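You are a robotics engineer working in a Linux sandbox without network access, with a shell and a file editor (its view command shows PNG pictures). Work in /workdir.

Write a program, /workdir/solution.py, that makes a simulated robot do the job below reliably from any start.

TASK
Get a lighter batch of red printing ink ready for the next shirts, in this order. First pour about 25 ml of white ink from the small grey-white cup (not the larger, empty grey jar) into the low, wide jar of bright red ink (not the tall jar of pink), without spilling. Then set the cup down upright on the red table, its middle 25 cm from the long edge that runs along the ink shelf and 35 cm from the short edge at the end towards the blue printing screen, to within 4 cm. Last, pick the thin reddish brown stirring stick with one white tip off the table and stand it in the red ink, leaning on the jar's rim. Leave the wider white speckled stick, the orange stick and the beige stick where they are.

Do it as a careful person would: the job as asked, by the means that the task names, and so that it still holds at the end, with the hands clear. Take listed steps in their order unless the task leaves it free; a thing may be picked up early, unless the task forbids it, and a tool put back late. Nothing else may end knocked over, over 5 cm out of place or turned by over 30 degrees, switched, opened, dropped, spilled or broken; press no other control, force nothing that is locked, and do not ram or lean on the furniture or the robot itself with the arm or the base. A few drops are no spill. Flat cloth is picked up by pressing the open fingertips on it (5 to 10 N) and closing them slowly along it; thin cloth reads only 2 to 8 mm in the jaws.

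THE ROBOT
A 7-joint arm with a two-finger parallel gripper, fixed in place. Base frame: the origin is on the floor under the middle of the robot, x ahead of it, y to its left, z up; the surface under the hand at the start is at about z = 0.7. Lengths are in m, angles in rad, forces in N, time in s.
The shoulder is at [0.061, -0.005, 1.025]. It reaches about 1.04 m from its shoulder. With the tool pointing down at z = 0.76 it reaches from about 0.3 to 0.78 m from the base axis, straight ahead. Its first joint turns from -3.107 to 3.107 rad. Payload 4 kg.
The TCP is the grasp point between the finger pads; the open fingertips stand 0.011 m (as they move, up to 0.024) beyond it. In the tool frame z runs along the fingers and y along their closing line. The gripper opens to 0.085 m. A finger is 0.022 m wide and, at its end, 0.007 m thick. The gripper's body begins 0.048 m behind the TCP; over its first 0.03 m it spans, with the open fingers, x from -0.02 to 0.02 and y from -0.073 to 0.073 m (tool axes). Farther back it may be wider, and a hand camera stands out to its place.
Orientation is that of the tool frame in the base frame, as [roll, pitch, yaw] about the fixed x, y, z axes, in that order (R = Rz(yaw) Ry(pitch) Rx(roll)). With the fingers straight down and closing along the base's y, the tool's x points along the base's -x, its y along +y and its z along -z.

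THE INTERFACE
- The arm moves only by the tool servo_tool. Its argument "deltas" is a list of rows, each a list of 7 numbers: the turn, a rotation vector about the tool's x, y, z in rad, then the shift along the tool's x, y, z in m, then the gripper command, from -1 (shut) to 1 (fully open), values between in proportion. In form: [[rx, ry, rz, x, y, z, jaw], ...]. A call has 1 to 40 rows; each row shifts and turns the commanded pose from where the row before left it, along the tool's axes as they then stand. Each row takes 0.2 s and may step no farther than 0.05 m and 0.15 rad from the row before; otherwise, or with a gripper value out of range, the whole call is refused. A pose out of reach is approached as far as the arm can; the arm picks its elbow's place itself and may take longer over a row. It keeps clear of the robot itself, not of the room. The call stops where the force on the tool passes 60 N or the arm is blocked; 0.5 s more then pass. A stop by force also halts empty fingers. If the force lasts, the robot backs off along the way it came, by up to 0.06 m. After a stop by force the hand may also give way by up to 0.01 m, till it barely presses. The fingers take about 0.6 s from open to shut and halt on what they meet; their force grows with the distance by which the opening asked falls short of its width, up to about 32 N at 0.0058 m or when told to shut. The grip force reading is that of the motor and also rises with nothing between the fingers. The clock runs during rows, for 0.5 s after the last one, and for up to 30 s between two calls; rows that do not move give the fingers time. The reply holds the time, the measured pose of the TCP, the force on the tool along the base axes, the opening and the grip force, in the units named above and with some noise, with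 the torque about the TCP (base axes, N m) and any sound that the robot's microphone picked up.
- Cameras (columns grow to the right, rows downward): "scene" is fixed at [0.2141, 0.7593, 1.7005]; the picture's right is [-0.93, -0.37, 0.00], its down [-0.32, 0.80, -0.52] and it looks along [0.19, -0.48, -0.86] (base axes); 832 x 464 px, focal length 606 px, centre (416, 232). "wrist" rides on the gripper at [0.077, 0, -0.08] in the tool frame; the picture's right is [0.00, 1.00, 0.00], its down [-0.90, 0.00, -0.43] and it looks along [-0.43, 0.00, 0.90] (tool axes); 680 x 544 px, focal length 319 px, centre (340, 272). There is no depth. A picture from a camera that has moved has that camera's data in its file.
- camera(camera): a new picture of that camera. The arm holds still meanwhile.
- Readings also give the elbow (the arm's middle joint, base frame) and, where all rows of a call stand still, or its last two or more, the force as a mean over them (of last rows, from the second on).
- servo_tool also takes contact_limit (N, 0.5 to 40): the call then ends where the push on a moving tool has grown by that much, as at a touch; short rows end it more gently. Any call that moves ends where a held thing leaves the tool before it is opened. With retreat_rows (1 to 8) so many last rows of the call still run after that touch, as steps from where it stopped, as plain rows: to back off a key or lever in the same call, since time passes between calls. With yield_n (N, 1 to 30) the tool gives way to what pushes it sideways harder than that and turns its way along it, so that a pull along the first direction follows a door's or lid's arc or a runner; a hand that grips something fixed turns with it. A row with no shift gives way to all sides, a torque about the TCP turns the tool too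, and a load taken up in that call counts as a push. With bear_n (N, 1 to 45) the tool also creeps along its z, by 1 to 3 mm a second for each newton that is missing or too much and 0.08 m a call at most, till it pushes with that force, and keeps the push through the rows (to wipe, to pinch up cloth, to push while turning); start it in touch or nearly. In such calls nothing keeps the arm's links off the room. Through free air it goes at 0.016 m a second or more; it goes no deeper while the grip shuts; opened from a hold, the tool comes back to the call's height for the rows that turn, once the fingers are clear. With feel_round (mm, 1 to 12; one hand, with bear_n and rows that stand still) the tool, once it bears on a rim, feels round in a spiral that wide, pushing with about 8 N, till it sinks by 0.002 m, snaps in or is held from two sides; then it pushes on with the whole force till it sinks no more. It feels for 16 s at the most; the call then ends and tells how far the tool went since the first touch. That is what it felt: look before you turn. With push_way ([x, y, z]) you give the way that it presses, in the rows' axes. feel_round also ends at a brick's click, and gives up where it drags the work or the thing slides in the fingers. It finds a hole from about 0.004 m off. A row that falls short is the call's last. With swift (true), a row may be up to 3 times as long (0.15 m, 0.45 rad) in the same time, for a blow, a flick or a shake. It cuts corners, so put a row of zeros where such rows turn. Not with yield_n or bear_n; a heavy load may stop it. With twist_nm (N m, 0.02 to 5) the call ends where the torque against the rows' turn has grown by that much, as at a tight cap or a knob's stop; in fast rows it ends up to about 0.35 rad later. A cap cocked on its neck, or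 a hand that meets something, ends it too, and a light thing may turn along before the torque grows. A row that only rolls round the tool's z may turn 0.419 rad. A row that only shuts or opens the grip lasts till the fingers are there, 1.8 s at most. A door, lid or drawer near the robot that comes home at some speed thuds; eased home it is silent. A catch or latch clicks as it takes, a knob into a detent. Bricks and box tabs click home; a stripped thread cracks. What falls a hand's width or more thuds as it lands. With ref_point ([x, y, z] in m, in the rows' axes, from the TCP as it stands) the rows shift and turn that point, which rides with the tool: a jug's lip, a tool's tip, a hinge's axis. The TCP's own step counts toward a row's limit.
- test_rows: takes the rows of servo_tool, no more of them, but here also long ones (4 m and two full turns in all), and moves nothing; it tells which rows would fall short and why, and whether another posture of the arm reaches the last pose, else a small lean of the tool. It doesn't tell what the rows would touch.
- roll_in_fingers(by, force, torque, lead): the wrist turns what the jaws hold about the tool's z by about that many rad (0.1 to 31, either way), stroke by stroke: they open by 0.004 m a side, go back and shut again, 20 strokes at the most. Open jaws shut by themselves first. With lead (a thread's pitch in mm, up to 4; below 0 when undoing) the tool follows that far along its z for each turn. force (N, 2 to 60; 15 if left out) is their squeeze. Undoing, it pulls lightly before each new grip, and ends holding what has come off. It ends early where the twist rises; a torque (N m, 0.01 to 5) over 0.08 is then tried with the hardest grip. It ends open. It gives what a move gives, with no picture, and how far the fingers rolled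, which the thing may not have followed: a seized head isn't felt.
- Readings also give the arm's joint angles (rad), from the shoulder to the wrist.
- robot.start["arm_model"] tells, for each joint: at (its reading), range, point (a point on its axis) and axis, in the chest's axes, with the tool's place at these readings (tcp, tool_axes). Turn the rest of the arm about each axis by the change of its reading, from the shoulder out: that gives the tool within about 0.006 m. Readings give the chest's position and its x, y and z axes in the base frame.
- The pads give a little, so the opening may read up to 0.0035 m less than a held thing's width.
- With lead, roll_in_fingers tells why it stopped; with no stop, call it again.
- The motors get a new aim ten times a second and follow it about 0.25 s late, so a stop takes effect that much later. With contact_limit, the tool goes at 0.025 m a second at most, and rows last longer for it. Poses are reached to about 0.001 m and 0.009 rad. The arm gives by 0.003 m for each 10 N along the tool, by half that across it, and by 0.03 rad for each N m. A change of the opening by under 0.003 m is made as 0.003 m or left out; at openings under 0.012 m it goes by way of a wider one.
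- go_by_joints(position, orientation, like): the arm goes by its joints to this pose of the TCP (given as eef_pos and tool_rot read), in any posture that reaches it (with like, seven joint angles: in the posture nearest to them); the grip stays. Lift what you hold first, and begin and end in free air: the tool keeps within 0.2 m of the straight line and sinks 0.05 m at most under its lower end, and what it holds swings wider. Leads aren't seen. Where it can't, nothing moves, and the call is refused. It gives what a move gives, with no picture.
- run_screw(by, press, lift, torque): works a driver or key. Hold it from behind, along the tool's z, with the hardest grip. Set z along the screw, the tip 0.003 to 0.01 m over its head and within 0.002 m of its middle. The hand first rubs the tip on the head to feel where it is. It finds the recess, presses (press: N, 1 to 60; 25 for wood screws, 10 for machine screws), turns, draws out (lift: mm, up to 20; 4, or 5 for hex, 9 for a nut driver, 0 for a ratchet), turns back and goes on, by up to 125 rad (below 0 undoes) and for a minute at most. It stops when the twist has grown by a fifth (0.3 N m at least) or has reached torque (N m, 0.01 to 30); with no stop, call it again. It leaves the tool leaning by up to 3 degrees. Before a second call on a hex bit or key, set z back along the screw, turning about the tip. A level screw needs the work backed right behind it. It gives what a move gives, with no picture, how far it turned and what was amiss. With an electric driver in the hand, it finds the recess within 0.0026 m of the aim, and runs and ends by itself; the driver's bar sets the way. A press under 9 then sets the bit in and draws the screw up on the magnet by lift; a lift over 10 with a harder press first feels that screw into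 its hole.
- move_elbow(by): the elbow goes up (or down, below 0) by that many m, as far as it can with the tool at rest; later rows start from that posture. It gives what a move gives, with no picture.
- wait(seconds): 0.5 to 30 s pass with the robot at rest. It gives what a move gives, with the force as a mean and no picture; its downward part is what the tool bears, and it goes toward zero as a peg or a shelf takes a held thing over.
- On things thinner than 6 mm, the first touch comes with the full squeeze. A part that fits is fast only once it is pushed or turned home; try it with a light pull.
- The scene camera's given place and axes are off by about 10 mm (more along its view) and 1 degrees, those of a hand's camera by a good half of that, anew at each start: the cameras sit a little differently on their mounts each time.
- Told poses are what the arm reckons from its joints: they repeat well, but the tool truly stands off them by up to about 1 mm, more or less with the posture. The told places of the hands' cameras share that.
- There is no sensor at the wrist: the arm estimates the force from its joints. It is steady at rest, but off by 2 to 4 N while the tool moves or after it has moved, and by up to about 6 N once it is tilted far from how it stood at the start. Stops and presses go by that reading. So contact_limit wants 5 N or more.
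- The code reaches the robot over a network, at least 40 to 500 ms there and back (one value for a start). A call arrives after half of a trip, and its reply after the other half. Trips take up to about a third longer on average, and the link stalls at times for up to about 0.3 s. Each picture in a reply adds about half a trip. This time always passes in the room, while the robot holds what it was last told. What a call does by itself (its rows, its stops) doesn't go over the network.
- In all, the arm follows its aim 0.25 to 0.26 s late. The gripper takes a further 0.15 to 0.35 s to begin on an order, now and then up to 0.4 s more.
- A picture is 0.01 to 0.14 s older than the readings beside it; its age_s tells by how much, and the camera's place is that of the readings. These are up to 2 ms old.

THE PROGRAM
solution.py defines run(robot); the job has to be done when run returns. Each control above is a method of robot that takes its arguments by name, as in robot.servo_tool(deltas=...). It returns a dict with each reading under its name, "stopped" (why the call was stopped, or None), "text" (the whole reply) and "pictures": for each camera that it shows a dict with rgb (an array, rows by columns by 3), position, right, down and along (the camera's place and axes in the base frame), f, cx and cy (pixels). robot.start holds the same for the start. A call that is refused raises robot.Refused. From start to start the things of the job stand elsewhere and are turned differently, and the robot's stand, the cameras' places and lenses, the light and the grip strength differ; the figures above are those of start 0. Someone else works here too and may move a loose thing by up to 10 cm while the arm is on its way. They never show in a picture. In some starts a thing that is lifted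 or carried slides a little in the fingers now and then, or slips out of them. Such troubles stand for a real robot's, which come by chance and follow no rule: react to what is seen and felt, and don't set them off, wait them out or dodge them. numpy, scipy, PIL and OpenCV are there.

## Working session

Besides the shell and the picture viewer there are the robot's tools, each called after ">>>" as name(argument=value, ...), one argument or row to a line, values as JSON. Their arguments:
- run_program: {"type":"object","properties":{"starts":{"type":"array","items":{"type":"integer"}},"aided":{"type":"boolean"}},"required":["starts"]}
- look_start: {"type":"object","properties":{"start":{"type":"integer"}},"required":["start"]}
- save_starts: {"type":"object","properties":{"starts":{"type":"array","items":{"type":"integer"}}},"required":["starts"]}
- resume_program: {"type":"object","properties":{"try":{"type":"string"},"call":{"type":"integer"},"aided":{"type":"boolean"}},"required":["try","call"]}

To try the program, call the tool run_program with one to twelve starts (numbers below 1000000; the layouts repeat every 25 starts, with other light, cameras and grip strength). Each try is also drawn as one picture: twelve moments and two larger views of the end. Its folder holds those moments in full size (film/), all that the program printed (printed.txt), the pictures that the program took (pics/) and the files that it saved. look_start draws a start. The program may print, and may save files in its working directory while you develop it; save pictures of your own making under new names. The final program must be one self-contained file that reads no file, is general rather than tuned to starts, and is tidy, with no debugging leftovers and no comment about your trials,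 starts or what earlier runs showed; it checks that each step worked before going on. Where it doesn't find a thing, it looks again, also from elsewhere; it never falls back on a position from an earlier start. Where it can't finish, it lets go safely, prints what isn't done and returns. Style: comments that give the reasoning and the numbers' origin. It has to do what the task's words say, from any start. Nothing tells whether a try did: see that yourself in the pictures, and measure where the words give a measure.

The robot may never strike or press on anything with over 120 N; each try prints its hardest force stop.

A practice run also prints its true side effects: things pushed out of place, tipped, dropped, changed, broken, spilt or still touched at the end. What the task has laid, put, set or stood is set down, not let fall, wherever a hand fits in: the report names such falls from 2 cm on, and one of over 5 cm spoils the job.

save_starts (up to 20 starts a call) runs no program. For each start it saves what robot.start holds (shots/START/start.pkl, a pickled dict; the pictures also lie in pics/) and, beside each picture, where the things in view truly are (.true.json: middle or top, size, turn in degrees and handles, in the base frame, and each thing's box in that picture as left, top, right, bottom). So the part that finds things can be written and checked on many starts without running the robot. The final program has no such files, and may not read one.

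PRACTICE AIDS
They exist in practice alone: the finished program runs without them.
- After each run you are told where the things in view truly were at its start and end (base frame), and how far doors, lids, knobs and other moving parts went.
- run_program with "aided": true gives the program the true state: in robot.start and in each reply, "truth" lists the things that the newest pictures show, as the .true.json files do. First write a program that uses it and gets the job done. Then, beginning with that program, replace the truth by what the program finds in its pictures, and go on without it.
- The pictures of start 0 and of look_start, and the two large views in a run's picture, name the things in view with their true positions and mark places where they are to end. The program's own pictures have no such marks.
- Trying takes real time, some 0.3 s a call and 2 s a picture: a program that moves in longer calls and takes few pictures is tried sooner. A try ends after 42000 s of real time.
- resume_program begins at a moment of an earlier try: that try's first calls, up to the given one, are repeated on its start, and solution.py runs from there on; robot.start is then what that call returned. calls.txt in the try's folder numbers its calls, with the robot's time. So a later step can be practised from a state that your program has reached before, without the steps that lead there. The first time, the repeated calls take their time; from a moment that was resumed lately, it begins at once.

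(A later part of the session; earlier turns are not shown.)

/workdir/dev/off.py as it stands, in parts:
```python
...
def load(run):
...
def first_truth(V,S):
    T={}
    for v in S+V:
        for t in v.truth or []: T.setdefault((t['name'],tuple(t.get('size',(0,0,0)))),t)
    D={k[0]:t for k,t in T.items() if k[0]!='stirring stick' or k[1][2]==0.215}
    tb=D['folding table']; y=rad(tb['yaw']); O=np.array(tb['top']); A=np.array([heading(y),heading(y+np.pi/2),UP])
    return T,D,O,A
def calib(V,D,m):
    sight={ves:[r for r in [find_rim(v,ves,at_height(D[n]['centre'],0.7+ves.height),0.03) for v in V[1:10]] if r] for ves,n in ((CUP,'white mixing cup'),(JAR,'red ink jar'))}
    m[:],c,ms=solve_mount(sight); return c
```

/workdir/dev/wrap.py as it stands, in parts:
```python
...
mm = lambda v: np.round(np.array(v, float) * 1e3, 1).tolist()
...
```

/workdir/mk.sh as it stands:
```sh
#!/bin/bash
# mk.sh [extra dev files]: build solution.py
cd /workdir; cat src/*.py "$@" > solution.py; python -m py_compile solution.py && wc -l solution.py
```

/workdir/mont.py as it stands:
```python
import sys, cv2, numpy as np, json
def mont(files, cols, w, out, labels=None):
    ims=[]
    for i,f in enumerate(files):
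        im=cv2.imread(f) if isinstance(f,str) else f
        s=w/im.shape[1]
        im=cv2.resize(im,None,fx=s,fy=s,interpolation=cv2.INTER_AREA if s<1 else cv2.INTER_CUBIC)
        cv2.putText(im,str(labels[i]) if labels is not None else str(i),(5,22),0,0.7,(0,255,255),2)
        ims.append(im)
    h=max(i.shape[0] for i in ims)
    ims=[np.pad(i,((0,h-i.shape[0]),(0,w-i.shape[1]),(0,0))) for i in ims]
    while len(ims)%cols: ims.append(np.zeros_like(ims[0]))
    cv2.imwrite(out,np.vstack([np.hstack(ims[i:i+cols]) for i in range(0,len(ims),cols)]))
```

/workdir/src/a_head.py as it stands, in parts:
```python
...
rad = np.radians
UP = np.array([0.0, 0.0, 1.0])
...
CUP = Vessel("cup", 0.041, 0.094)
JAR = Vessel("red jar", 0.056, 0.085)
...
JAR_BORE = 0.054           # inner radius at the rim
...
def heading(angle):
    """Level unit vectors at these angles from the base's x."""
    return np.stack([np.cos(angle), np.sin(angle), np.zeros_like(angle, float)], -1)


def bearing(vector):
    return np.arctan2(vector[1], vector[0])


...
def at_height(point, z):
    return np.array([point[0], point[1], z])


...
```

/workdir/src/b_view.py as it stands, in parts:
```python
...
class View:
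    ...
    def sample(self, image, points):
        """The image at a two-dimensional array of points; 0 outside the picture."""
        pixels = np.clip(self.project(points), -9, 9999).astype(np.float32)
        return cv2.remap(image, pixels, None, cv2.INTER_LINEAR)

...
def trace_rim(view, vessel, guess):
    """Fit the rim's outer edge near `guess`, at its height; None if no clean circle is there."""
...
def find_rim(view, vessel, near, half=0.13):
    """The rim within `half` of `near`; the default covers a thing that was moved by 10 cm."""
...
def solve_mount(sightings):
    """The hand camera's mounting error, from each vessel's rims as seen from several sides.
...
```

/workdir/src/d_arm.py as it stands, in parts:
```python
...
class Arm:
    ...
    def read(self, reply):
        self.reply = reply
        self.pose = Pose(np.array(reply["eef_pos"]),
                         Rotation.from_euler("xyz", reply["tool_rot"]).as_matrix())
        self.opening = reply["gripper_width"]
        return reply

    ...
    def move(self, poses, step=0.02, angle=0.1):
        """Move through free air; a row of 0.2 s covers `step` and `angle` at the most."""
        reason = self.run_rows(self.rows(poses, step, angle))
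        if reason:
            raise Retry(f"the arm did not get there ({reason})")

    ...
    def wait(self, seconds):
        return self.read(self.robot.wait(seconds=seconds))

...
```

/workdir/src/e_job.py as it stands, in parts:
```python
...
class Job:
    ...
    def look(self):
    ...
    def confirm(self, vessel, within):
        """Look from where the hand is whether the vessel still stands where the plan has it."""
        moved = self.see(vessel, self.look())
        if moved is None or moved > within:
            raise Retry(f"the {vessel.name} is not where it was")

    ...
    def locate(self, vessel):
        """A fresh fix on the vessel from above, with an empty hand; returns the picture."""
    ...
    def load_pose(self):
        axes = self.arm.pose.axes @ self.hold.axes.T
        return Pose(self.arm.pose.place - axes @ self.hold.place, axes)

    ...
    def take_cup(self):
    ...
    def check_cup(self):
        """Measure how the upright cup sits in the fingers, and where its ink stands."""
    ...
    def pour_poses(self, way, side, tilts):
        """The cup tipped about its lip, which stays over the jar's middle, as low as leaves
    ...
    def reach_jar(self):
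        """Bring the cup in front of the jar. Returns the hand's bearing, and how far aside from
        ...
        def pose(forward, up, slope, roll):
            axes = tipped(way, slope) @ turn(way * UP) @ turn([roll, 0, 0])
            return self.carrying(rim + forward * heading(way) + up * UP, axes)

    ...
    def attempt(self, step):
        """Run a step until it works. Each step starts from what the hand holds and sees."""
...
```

View /workdir/v/a.png

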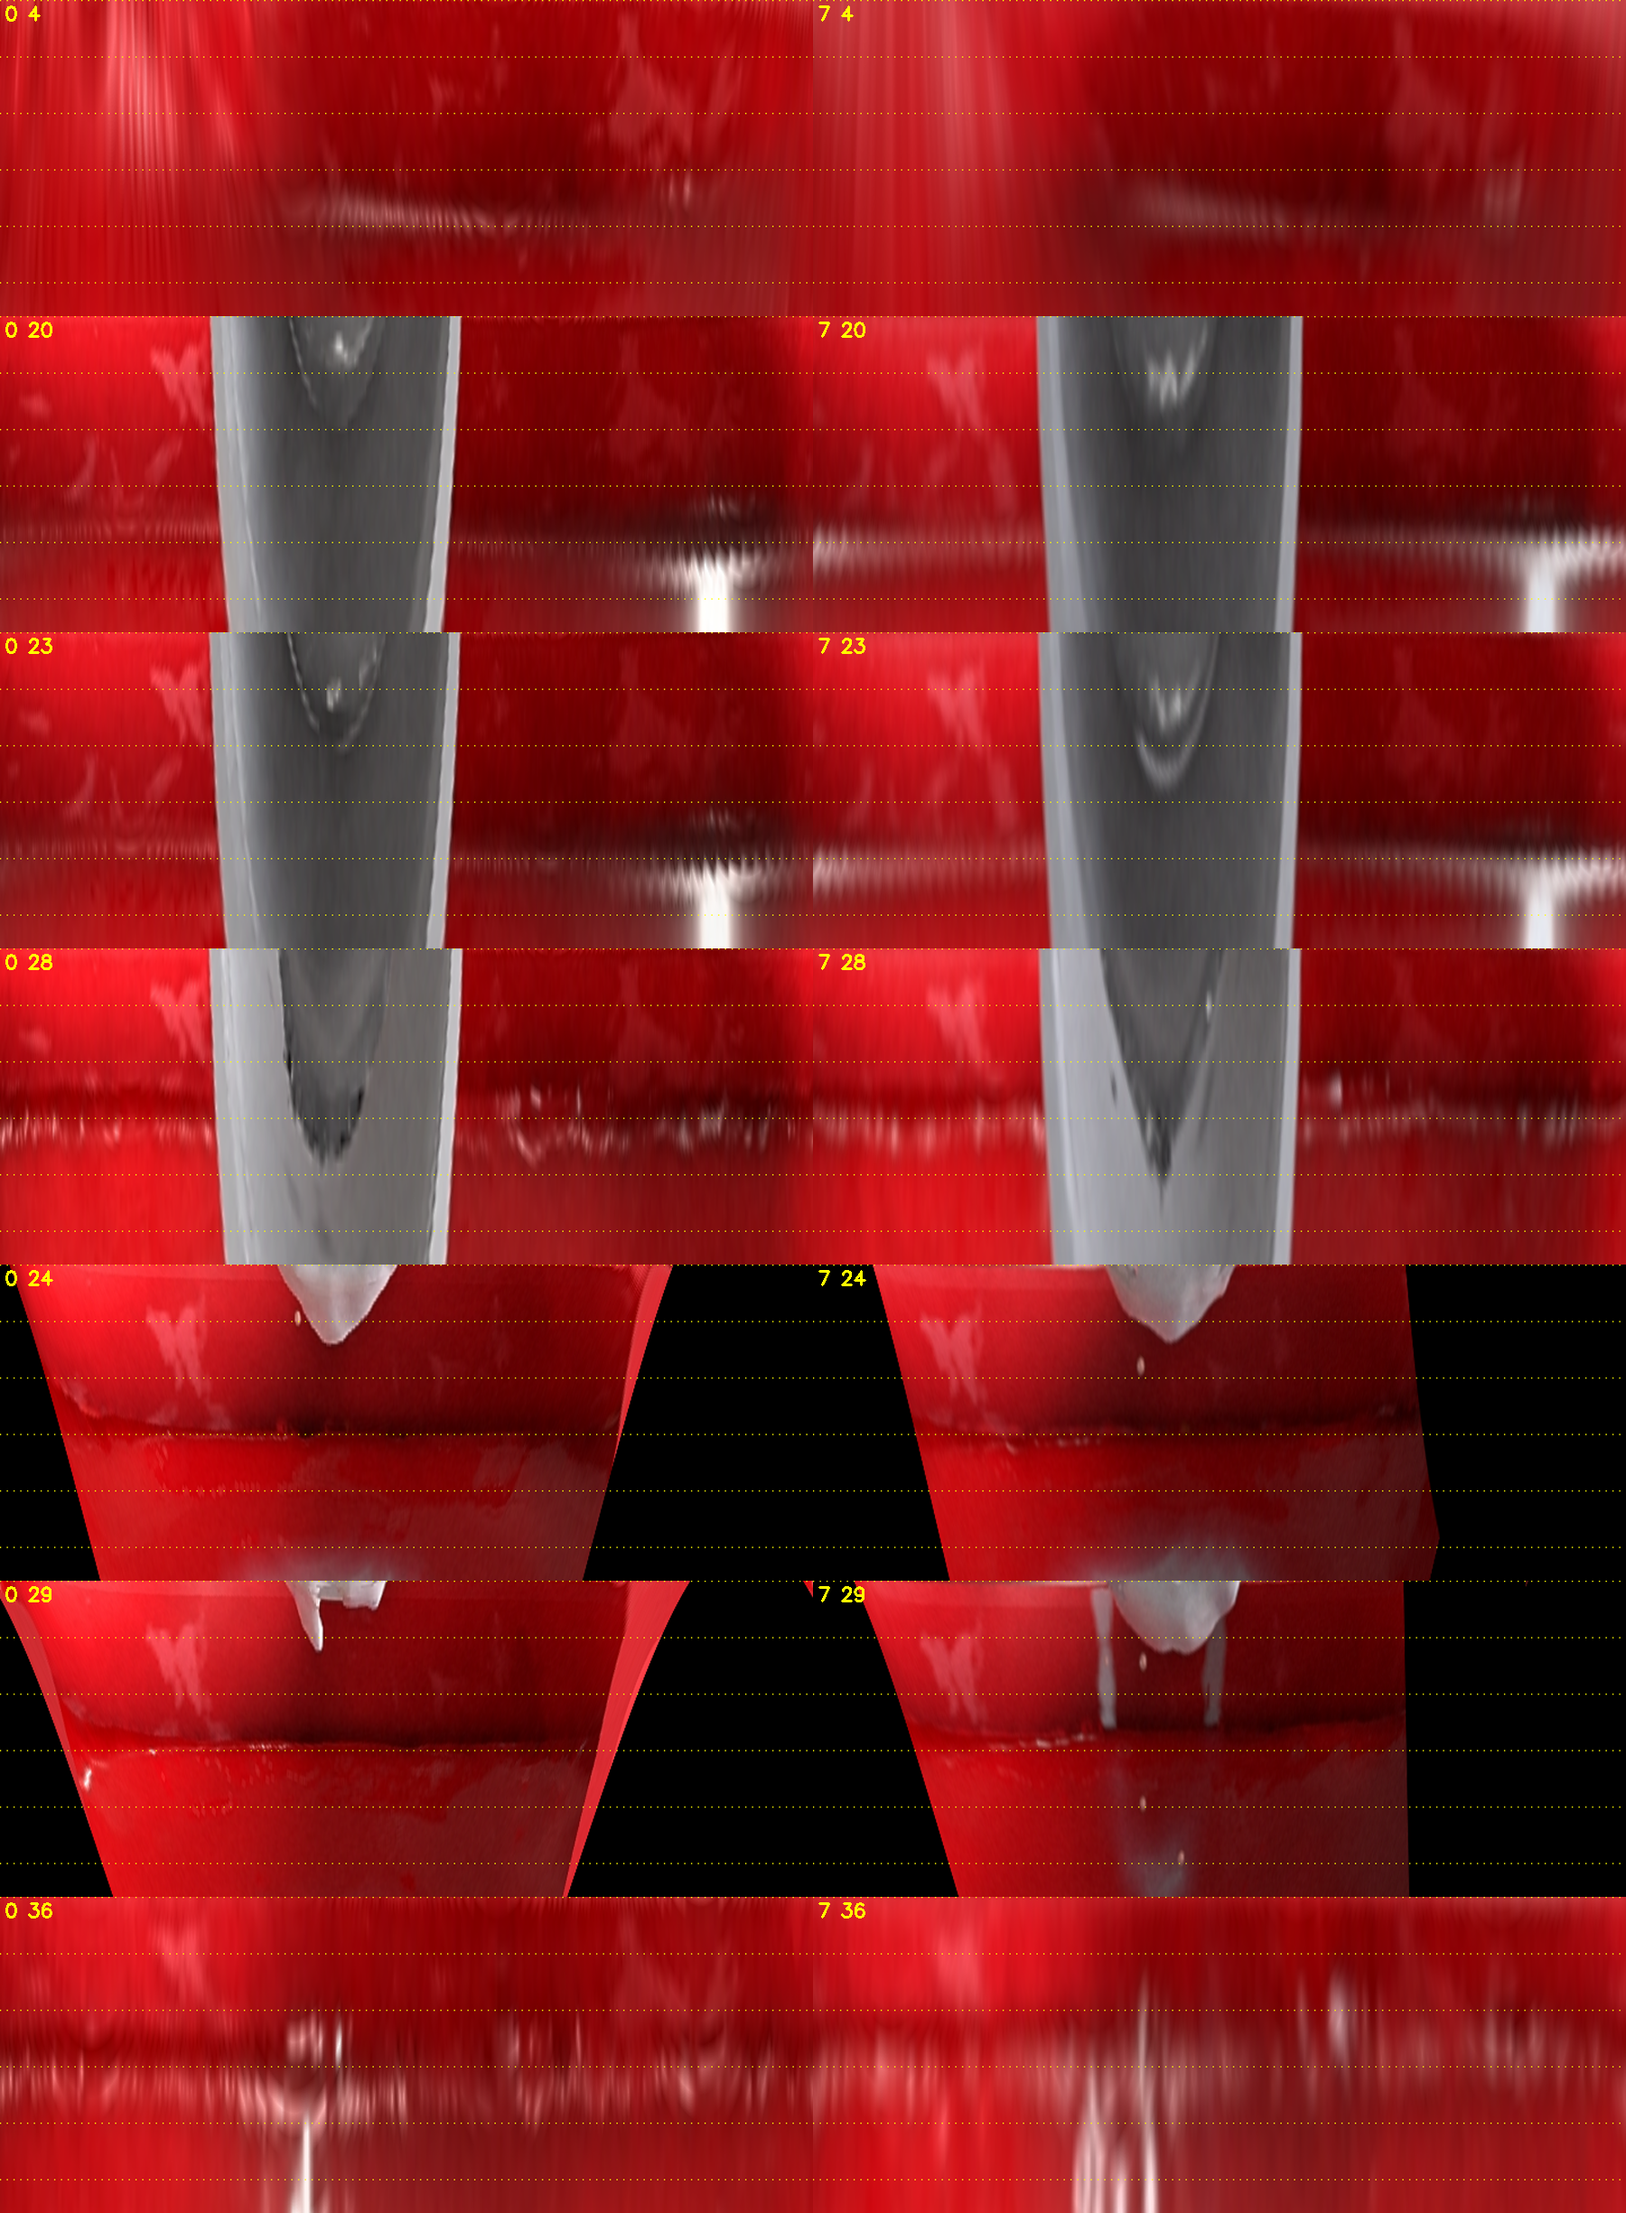

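```bash
cd /workdir && python3 -c "
import pickle
L=pickle.load(open('runs/012_start0/log.pkl','rb'))
d=L[60][1]; print(d['text']); print(d['taken']); print({k:v for k,v in d['pictures']['wrist'].items() if k!='rgb'})
print(L[59][1]['t'], L[61][1]['t'], len(L[61][1]['call'][1]['deltas']))
print(L[49][1]['text'])
"; sed -n 60,90p runs/012_start0/calls.txt | cut -c1-150
```

```text
taken

{'position': array([0.5277, 0.3375, 0.8493]), 'right': array([-0.4926, -0.8703, -0.0026]), 'down': array([-0.3081,  0.1716,  0.9358]), 'along': array([-0.8139,  0.4618, -0.3526]), 'f': 318.9, 'cx': 340.0, 'cy': 272.0, 'age_s': 0.049}
134.9 139.0 15
t: 122.1
eef_pos: [0.4307, 0.3929, 0.8448]
tool_rot: [-3.138, 0.764, -0.511]
contact_force: [1.1, 0.9, -2.9]
mean force: [0.95, 1.12, -2.96]
wrist_torque: [-0.22, 0.37, -0.07]
gripper_width: 0.0795
gripper_force: 18.6
joint angles: [0.553, 1.038, 0.175, 1.114, -0.744, 1.555, -0.707]
elbow: [0.372, 0.1861, 1.2382]
joints allow a turn about the tool's z of: [2.443, -4.712]
chest position: [-0.0001, 0.0001, 1.0248]
chest axes: [[1.0, 0.0, 0.0], [0.0, 1.0, 0.0], [0.0, 0.0, 1.0]]
60 133.6 s wait
61 134.9 s wait
62 135.1 s camera
63 139.0 s servo_tool
64 141.8 s wait
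65 142.1 s camera
66 145.6 s wait
67 145.9 s camera
68 149.5 s wait
69 149.8 s camera
70 153.3 s servo_tool
71 153.6 s camera
72 157.8 s servo_tool
73 159.1 s wait
74 160.4 s wait
75 161.7 s wait
76 162.9 s wait
77 164.2 s wait
78 165.5 s wait
79 166.7 s wait
80 168.0 s wait
81 169.3 s wait
82 170.5 s wait
83 170.8 s camera
84 174.9 s servo_tool
85 177.7 s wait
86 177.9 s camera
87 181.7 s wait
88 181.9 s camera
89 185.6 s wait
90 185.9 s camera
```

```bash
cd /workdir && cat > dev/x_flow.py <<'E'

def level(self, tag, n=1):
    for k in range(n):
        self.arm.wait(2); self.check_cup()
        print(tag, 'level', None if self.ink is None else mm((self.ink - self.load_pose().place) @ self.load_pose().axes), 'hold', mm(self.hold.place), 't', self.robot.t, 'real', round(time.time() - T0))
def base_look(self): return self.arm.look()
def flow_look(self): return self.arm.look()
def after_look(self): return self.arm.look()
def _pour(self):
    if self.load is not CUP: self.take_cup()
    way, side = self.reach_jar()
    depth = -((self.ink - self.load_pose().place) @ self.load_pose().axes)[2]
    deg = 78.0 + 0.9 * (depth * 1e3 - 56.5)
    print('plan', np.degrees([way, side]).round(), 'depth', mm(depth), 'tilt', round(deg, 1))
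    self.arm.move(self.pour_poses(way, side, rad([0, 15, 30]))); self.confirm(JAR, 0.008)
    self.arm.move(self.pour_poses(way, side, rad([40, 50, 60]))); base_look(self)
    path = self.pour_poses(way, side, rad(np.linspace(60, deg, 4)))
    self.arm.move(path[1:], 0.02, 0.12)
    t0 = self.robot.t; F = []
    while self.robot.t < t0 + 7:
        flow_look(self); flow_look(self)
        r = self.arm.wait(0.5); F.append((round(r['t'] - t0, 1), r['mean force'][2]))
    flow_look(self)
    self.arm.move(path[::-1][1:], 0.03, 0.14); after_look(self); after_look(self)
    self.arm.wait(1.5); after_look(self)
    self.arm.move(self.pour_poses(way, side, rad([50, 40, 30]))); after_look(self)
    self.arm.move(self.pour_poses(way, side, rad([15, 0])))
    print(F); level(self, 'after', 2)
def _run(robot):
    global T0; T0 = time.time()
    job = Job(robot); job.attempt(job.survey); job.attempt(lambda: _pour(job)); job.attempt(job.set_cup_down); job.locate(JAR)
    print('real', round(time.time() - T0)); job.attempt(job.stand_stick); print('real', round(time.time() - T0))
E
./mk.sh dev/wrap.py dev/x_flow.py
```

```text
1280 solution.py
```

>>> run_program(
  starts=[4,27],
  aided=true,
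)

```text
start 4: the program ran to its end; ended at 239 s after 131 calls; force stops 0; side effects: none; picture: runs/013_start4/film.png
truly, at the start (base frame, m): white mixing cup middle [0.566, 0.543, 0.747], turned 36.0 degrees; red ink jar middle [0.68, 0.412, 0.743], turned 73.0 degrees; folding table top [0.615, 0.332, 0.7], turned -45.0 degrees; stirring stick middle [0.688, 0.108, 0.702], turned -45.0 degrees
truly, at the end (base frame, m): white mixing cup middle [0.805, 0.338, 0.747], turned 37.0 degrees; red ink jar middle [0.68, 0.411, 0.743], turned 73.0 degrees; folding table top [0.615, 0.332, 0.7], turned -45.0 degrees; stirring stick middle [0.662, 0.444, 0.776], turned -152.0 degrees; red jar top [0.68, 0.411, 0.704], turned 73.0 degrees; stirring stick middle [0.778, 0.577, 0.811], turned 179.0 degrees; green jar middle [0.778, 0.561, 0.78], turned -45.0 degrees; pink jar middle [0.682, 0.619, 0.778], turned -45.0 degrees; blue jar middle [0.879, 0.518, 0.778], turned -45.0 degrees; stirring stick middle [0.917, 0.413, 0.757], turned -86.0 degrees; yellow mixing cup middle [0.96, 0.416, 0.729], turned -45.0 degrees; oil pouch middle [0.951, 0.197, 0.802], turned -45.0 degrees; empty grey jar middle [0.479, 0.713, 0.766], turned -45.0 degrees; paper sheet middle [0.327, 0.429, 0.7], its own corners [[0.238, 0.349, 0.7], [0.388, 0.325, 0.7], [0.417, 0.509, 0.7], [0.267, 0.533, 0.7]], 100% lying open; sponge middle [0.309, 0.429, 0.718]
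plan [-19. -40.] depth 58.2 tilt 79.5
[(1.9, -2.59), (3.8, -2.54), (5.8, -2.49), (7.7, -2.44)]
after level [3.1, -0.5, -65.3] hold [2.2, 0.0, -10.3] t 124.1 real 916
after level [3.0, -0.6, -65.3] hold [2.2, 0.0, -10.1] t 127.7 real 923
real 995
Setback: the arm did not get there (stopped in row 9: the held thing left the tool; the commanded pose is now the measured one).
real 1190
end at 238.6 calls 126 low elbow 1.1741

start 27: the program ran to its end; ended at 220 s after 128 calls; force stops 0; side effects: none; picture: runs/013_start27/film.png
truly, at the start (base frame, m): white mixing cup middle [0.414, 0.419, 0.747], turned 52.0 degrees; red ink jar middle [0.624, 0.405, 0.743], turned -70.0 degrees; folding table top [0.58, 0.297, 0.7], turned -45.0 degrees; stirring stick middle [0.652, 0.073, 0.702], turned -45.0 degrees; sponge middle [0.274, 0.394, 0.718]; open mixing tub middle [0.187, 0.576, 0.748], turned -45.0 degrees; paper sheet middle [0.292, 0.394, 0.7], its own corners [[0.202, 0.314, 0.7], [0.352, 0.29, 0.7], [0.381, 0.474, 0.7], [0.231, 0.498, 0.7]], 100% lying open; flat stick middle [0.103, 0.553, 0.702], turned 46.0 degrees
truly, at the end (base frame, m): white mixing cup middle [0.754, 0.301, 0.747], turned 48.0 degrees; red ink jar middle [0.624, 0.406, 0.743], turned -70.0 degrees; folding table top [0.58, 0.297, 0.7], turned -45.0 degrees; stirring stick middle [0.64, 0.371, 0.776], turned 25.0 degrees; red jar top [0.624, 0.406, 0.704], turned -70.0 degrees; stirring stick middle [0.743, 0.542, 0.811], turned 179.0 degrees; green jar middle [0.742, 0.526, 0.78], turned -45.0 degrees; pink jar middle [0.646, 0.584, 0.778], turned -45.0 degrees; blue jar middle [0.843, 0.483, 0.778], turned -45.0 degrees; stirring stick middle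 [0.881, 0.378, 0.757], turned -86.0 degrees; empty grey jar middle [0.444, 0.678, 0.766], turned -45.0 degrees; paper sheet middle [0.292, 0.394, 0.7], its own corners [[0.202, 0.314, 0.7], [0.352, 0.29, 0.7], [0.381, 0.474, 0.7], [0.231, 0.498, 0.7]], 100% lying open; sponge middle [0.274, 0.394, 0.718]; yellow mixing cup middle [0.924, 0.382, 0.729], turned -45.0 degrees; oil pouch middle [0.915, 0.163, 0.802], turned -45.0 degrees
plan [103.  20.] depth 58.9 tilt 80.1
[(1.6, -2.17), (3.0, -2.24), (4.5, -2.2), (6.0, -2.15), (7.4, -2.1)]
after level [1.0, 0.5, -71.6] hold [-1.7, -1.0, -15.8] t 115.4 real 743
after level [1.0, 0.5, -71.5] hold [-1.7, -1.1, -15.7] t 118.7 real 750
real 799
Setback: the stick is not where it was.
real 984
end at 219.9 calls 123 low elbow 1.0969
```

```bash
cd /workdir && cat runs/013_start4/trace.txt | tail -32 | cut -c1-200; cat > t24.py <<'E'
exec(open('dev/off.py').read())
from mont import *
run=sys.argv[1]
V,S,m=load(run)
idx=[i for i,v in enumerate(V) if any(k in v.tag for k in ('base_look','flow_look','after_look'))]
print(idx)
sel=[idx[k] for k in np.linspace(0,len(idx)-1,12).round().astype(int)]
mont([V[i].rgb[:480,80:600,::-1].astype(np.uint8) for i in sel],4,480,'v/a.png',[f'{i} {V[i].tag.split("/")[-2]}' for i in sel])
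E
python3 t24.py 013_start4
```

```text
[49.8] see: ('cup', 6.6, [-5.1, 1.9, 0.0])
[49.8] calibrate: ('mount', [6.6, 2.4, 6.2], [-0.28, -0.46, 0.16], [-1.5, -0.3, -2.4], [-1.1, -0.6, -2.2])
[55.0] find_spot: ('uv', [116.9, 138.0], 'half', [589.0, 306.7])
[72.6] see: ('cup', 0.8, [-2.2, -0.7, -2.4])
[72.6] choose: ('take the cup', [44], 'az', 44, 'room', 45.3, 'stretch', 0.0)
[75.5] see: ('cup', 0.7, [-1.6, -0.3, -2.4])
[81.1] see: ('cup', 0.1, [-1.6, -0.1, -2.4])
[86.4] check_cup: ('hold', [0.2, -1.0, -16.5], 'ink', [0.8, 0.7, -58.7], 'w', 0.0792, 19.5, ([-1.7, -0.6, -3.2], 0))
[90.5] check_cup: ('hold', [0.2, -0.4, -15.6], 'ink', [0.8, 0.8, -58.1], 'w', 0.0792, 19.4, ([-1.2, -1.2, -4.0], 0))
[90.5] choose: ('pour', [-19, -40], 'az', 35, 'room', 11.5, 'stretch', 3.6)
[95.6] check_cup: ('hold', [1.3, -0.1, -15.2], 'ink', [0.1, 0.4, -58.2], 'w', 0.078, 18.9, ([-1.4, -0.0, -3.7], 1))
[95.6] see: ('red jar', 0.4, [-1.4, -0.2, -2.2])
[100.1] see: ('red jar', 1.3, [-1.7, 1.1, -2.2])
[124.1] check_cup: ('hold', [2.2, 0.0, -10.3], 'ink', [3.1, -0.5, -65.3], 'w', 0.0772, 17.1, ([-3.1, 0.3, -2.9], 4))
[127.7] check_cup: ('hold', [2.2, 0.0, -10.1], 'ink', [3.0, -0.6, -65.3], 'w', 0.0772, 17.8, ([-3.1, 0.3, -3.0], 4))
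[127.7] choose: ('set the cup down', [[6.5, -11.3, 0.0], 53], 'az', 23, 'room', 27.8, 'stretch', 0.0)
[133.0] check_cup: ('hold', [2.1, -1.4, -0.0], 'ink', None, 'w', 0.0772, 17.8, ([-3.1, -2.2, -3.9], 4))
[136.1] check_cup: ('hold', [1.7, -1.0, -0.3], 'ink', None, 'w', 0.0772, 17.3, ([-3.4, -1.9, -3.3], 4))
[140.0] stop in _run/attempt/set_cup_down/feel: stopped in row 11: the force on the tool changed by as much  [0.804, 0.3367, 0.7953]
[152.2] see: ('cup', 1.2, [-2.8, -0.9, 0.0])
[154.6] see: ('red jar', 1.8, [-1.8, -0.8, -2.2])
[154.6] search_stick: ([-3.2, -1.6, -2.0], 45.0, -45.0)
[159.0] search_stick: ([-3.5, -0.5, -2.0], 44.8, -45.0)
[159.0] choose: ('take the stick', [], 'az', 6, 'room', 146.3, 'stretch', 0.0)
[170.9] stop in attempt/stand_stick/take_stick/feel: stopped in row 9: the force on the tool changed by as much a [0.6472, 0.0706, 0.7233]
[175.7] stop in attempt/stand_stick/take_stick/move: stopped in row 9: the held thing left the tool; the commande [0.6475, 0.0702, 0.8037]
[190.1] search_stick: ([-3.2, -0.2, -2.0], 44.4, -46.0)
[190.1] choose: ('take the stick', [], 'az', 6, 'room', 152.2, 'stretch', 0.0)
[202.1] stop in attempt/stand_stick/take_stick/feel: stopped in row 9: the force on the tool changed by as much a [0.6416, 0.0688, 0.7233]
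[208.2] choose: ('stand the stick in the jar', [-59, 20], 'az', 36, 'room', 21.3, 'stretch', 0.0)
[214.6] see: ('red jar', 2.7, [-1.3, 1.9, -2.2])
[238.6] see: ('red jar', 3.4, [-1.7, -0.5, -2.2])
[21, 22, 23, 24, 25, 26, 27, 28, 29, 30, 31, 32, 33, 34]
```

View /workdir/v/a.png

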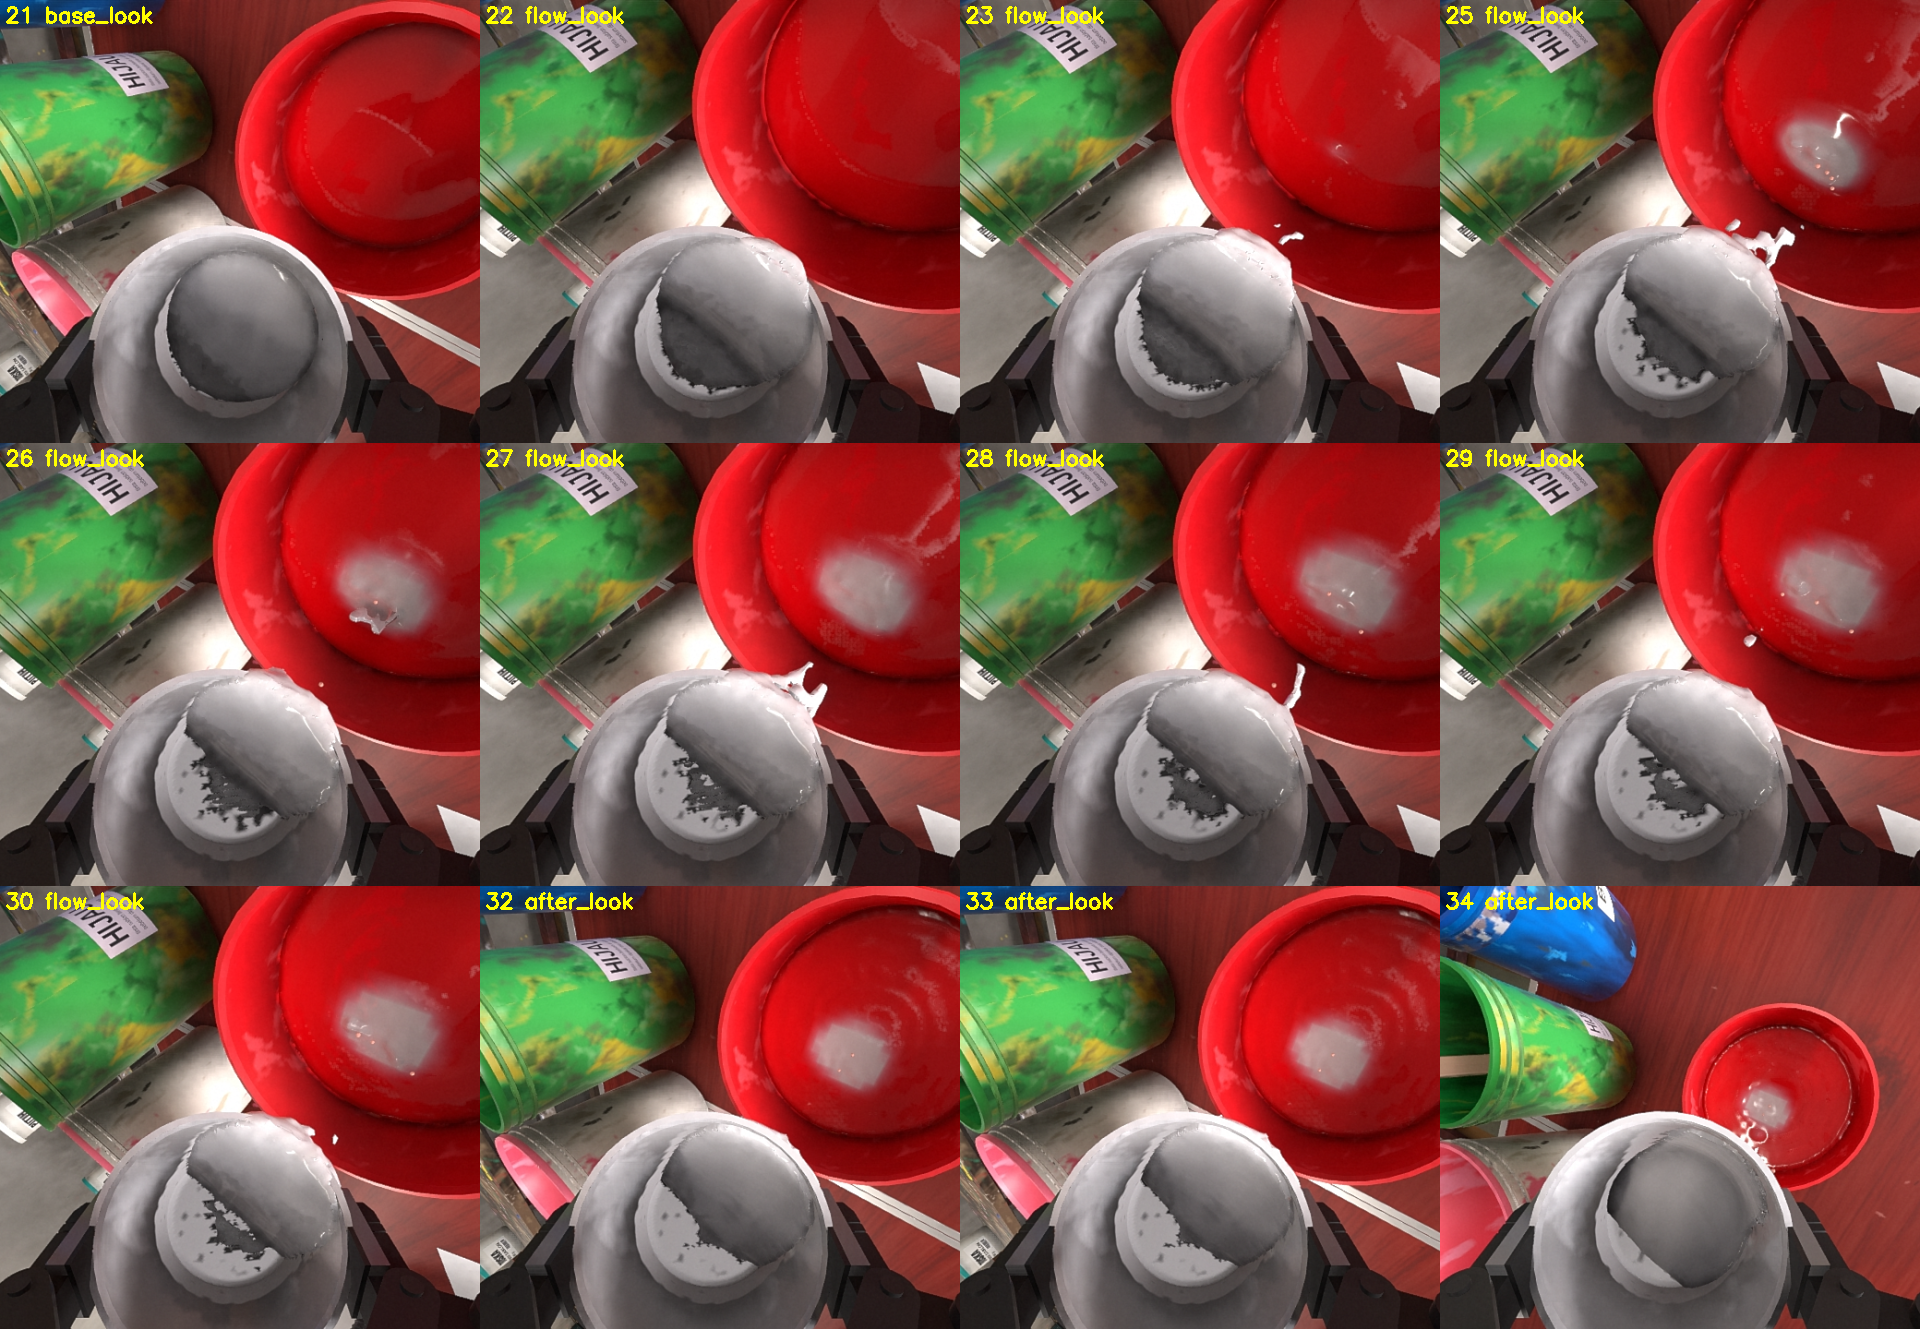

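View /workdir/runs/013_start4/film.png

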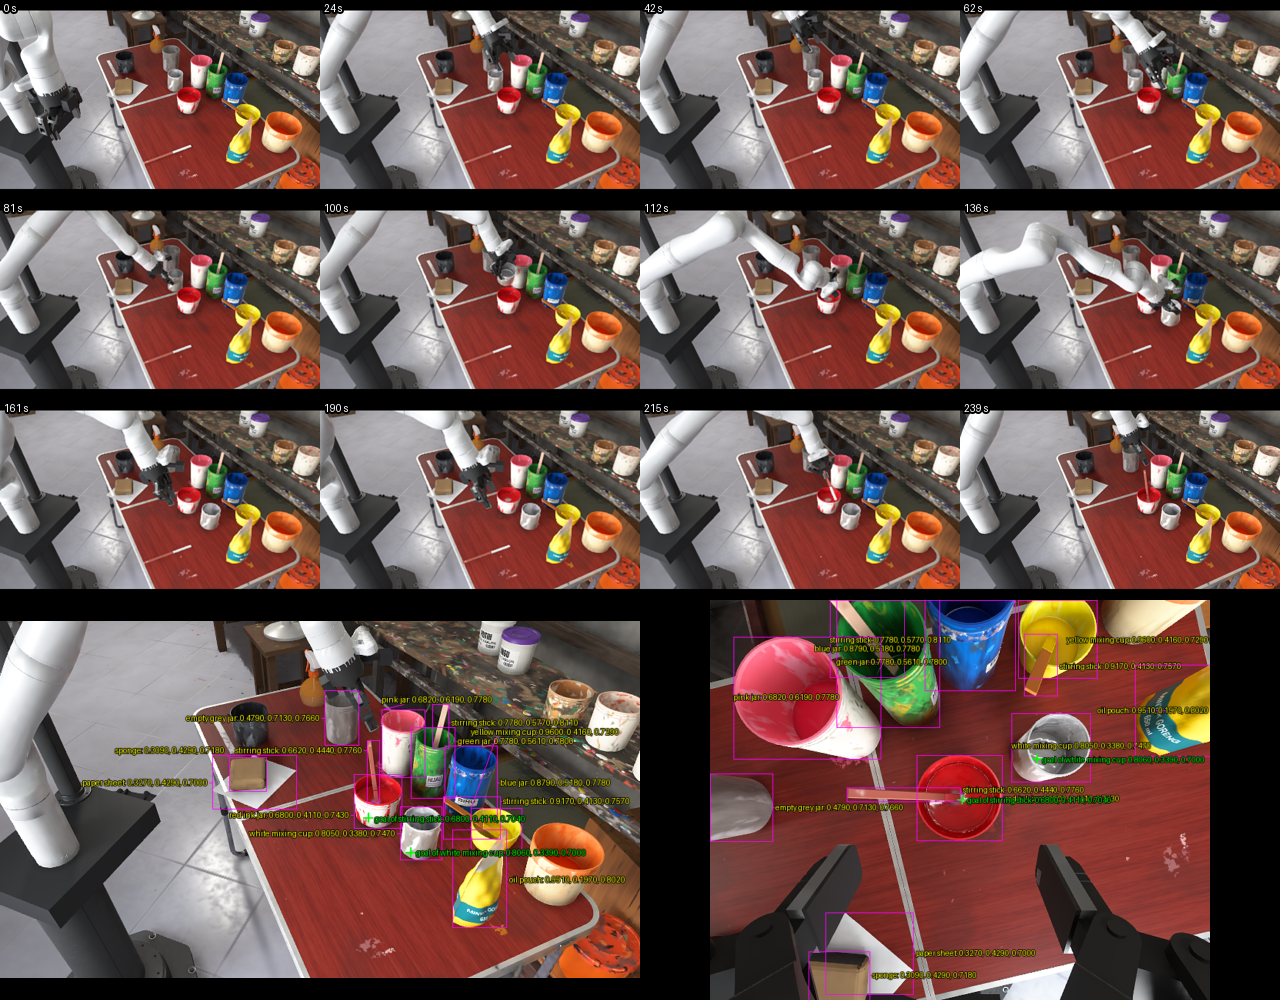

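```bash
cd /workdir && cat > t25.py <<'E'
exec(open('dev/off.py').read())
from mont import *
def calib2(V,D,m):
    sight={ves:[r for r in [find_rim(v,ves,at_height(D[n]['centre'],0.7+ves.height),0.03) for v in V[1:10]] if r] for ves,n in ((CUP,'white mixing cup'),(JAR,'red ink jar'))}
    m[:],c,ms=solve_mount(sight); return c
ims=[];lab=[]
for run in sys.argv[1:]:
    V,S,m=load(run); T,D,O,A=first_truth(V,S); c=calib(V,D,m)
    idx=[i for i,v in enumerate(V) if any(k in v.tag for k in ('base_look','flow_look','after_look'))]
    rim=trace_rim(V[idx[0]-1],JAR,c[JAR]).middle; print(rim-c[JAR])
    for i in [idx[0],idx[1],idx[3],idx[5],idx[-5],idx[-4],idx[-2]]:
        v=V[i]; b=bearing(rim-v.pose()[0])
        ds=np.arange(-0.004,0.046,0.0002); a=heading(b+rad(np.arange(-180,180,0.5)))
        P=rim+(JAR_BORE-ds*0.1)[:,None,None]*a-ds[:,None,None]*UP
        im=np.ascontiguousarray(v.sample(v.rgb,P)[...,::-1]).astype(np.uint8)
        for k in range(0,46,10): im[20+k*5,::6]=(0,255,255)
        ims.append(im); lab.append(f'{run[-2:]} {i}')
mont([ims[k+7*j] for k in range(7) for j in range(2)],2,800,'v/a.png',[lab[k+7*j] for k in range(7) for j in range(2)])
E
python3 t25.py 013_start4 013_start27
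```

```text
[-0.0005339   0.00155631  0.        ]
[ 0.0014803  -0.00025064  0.        ]
```

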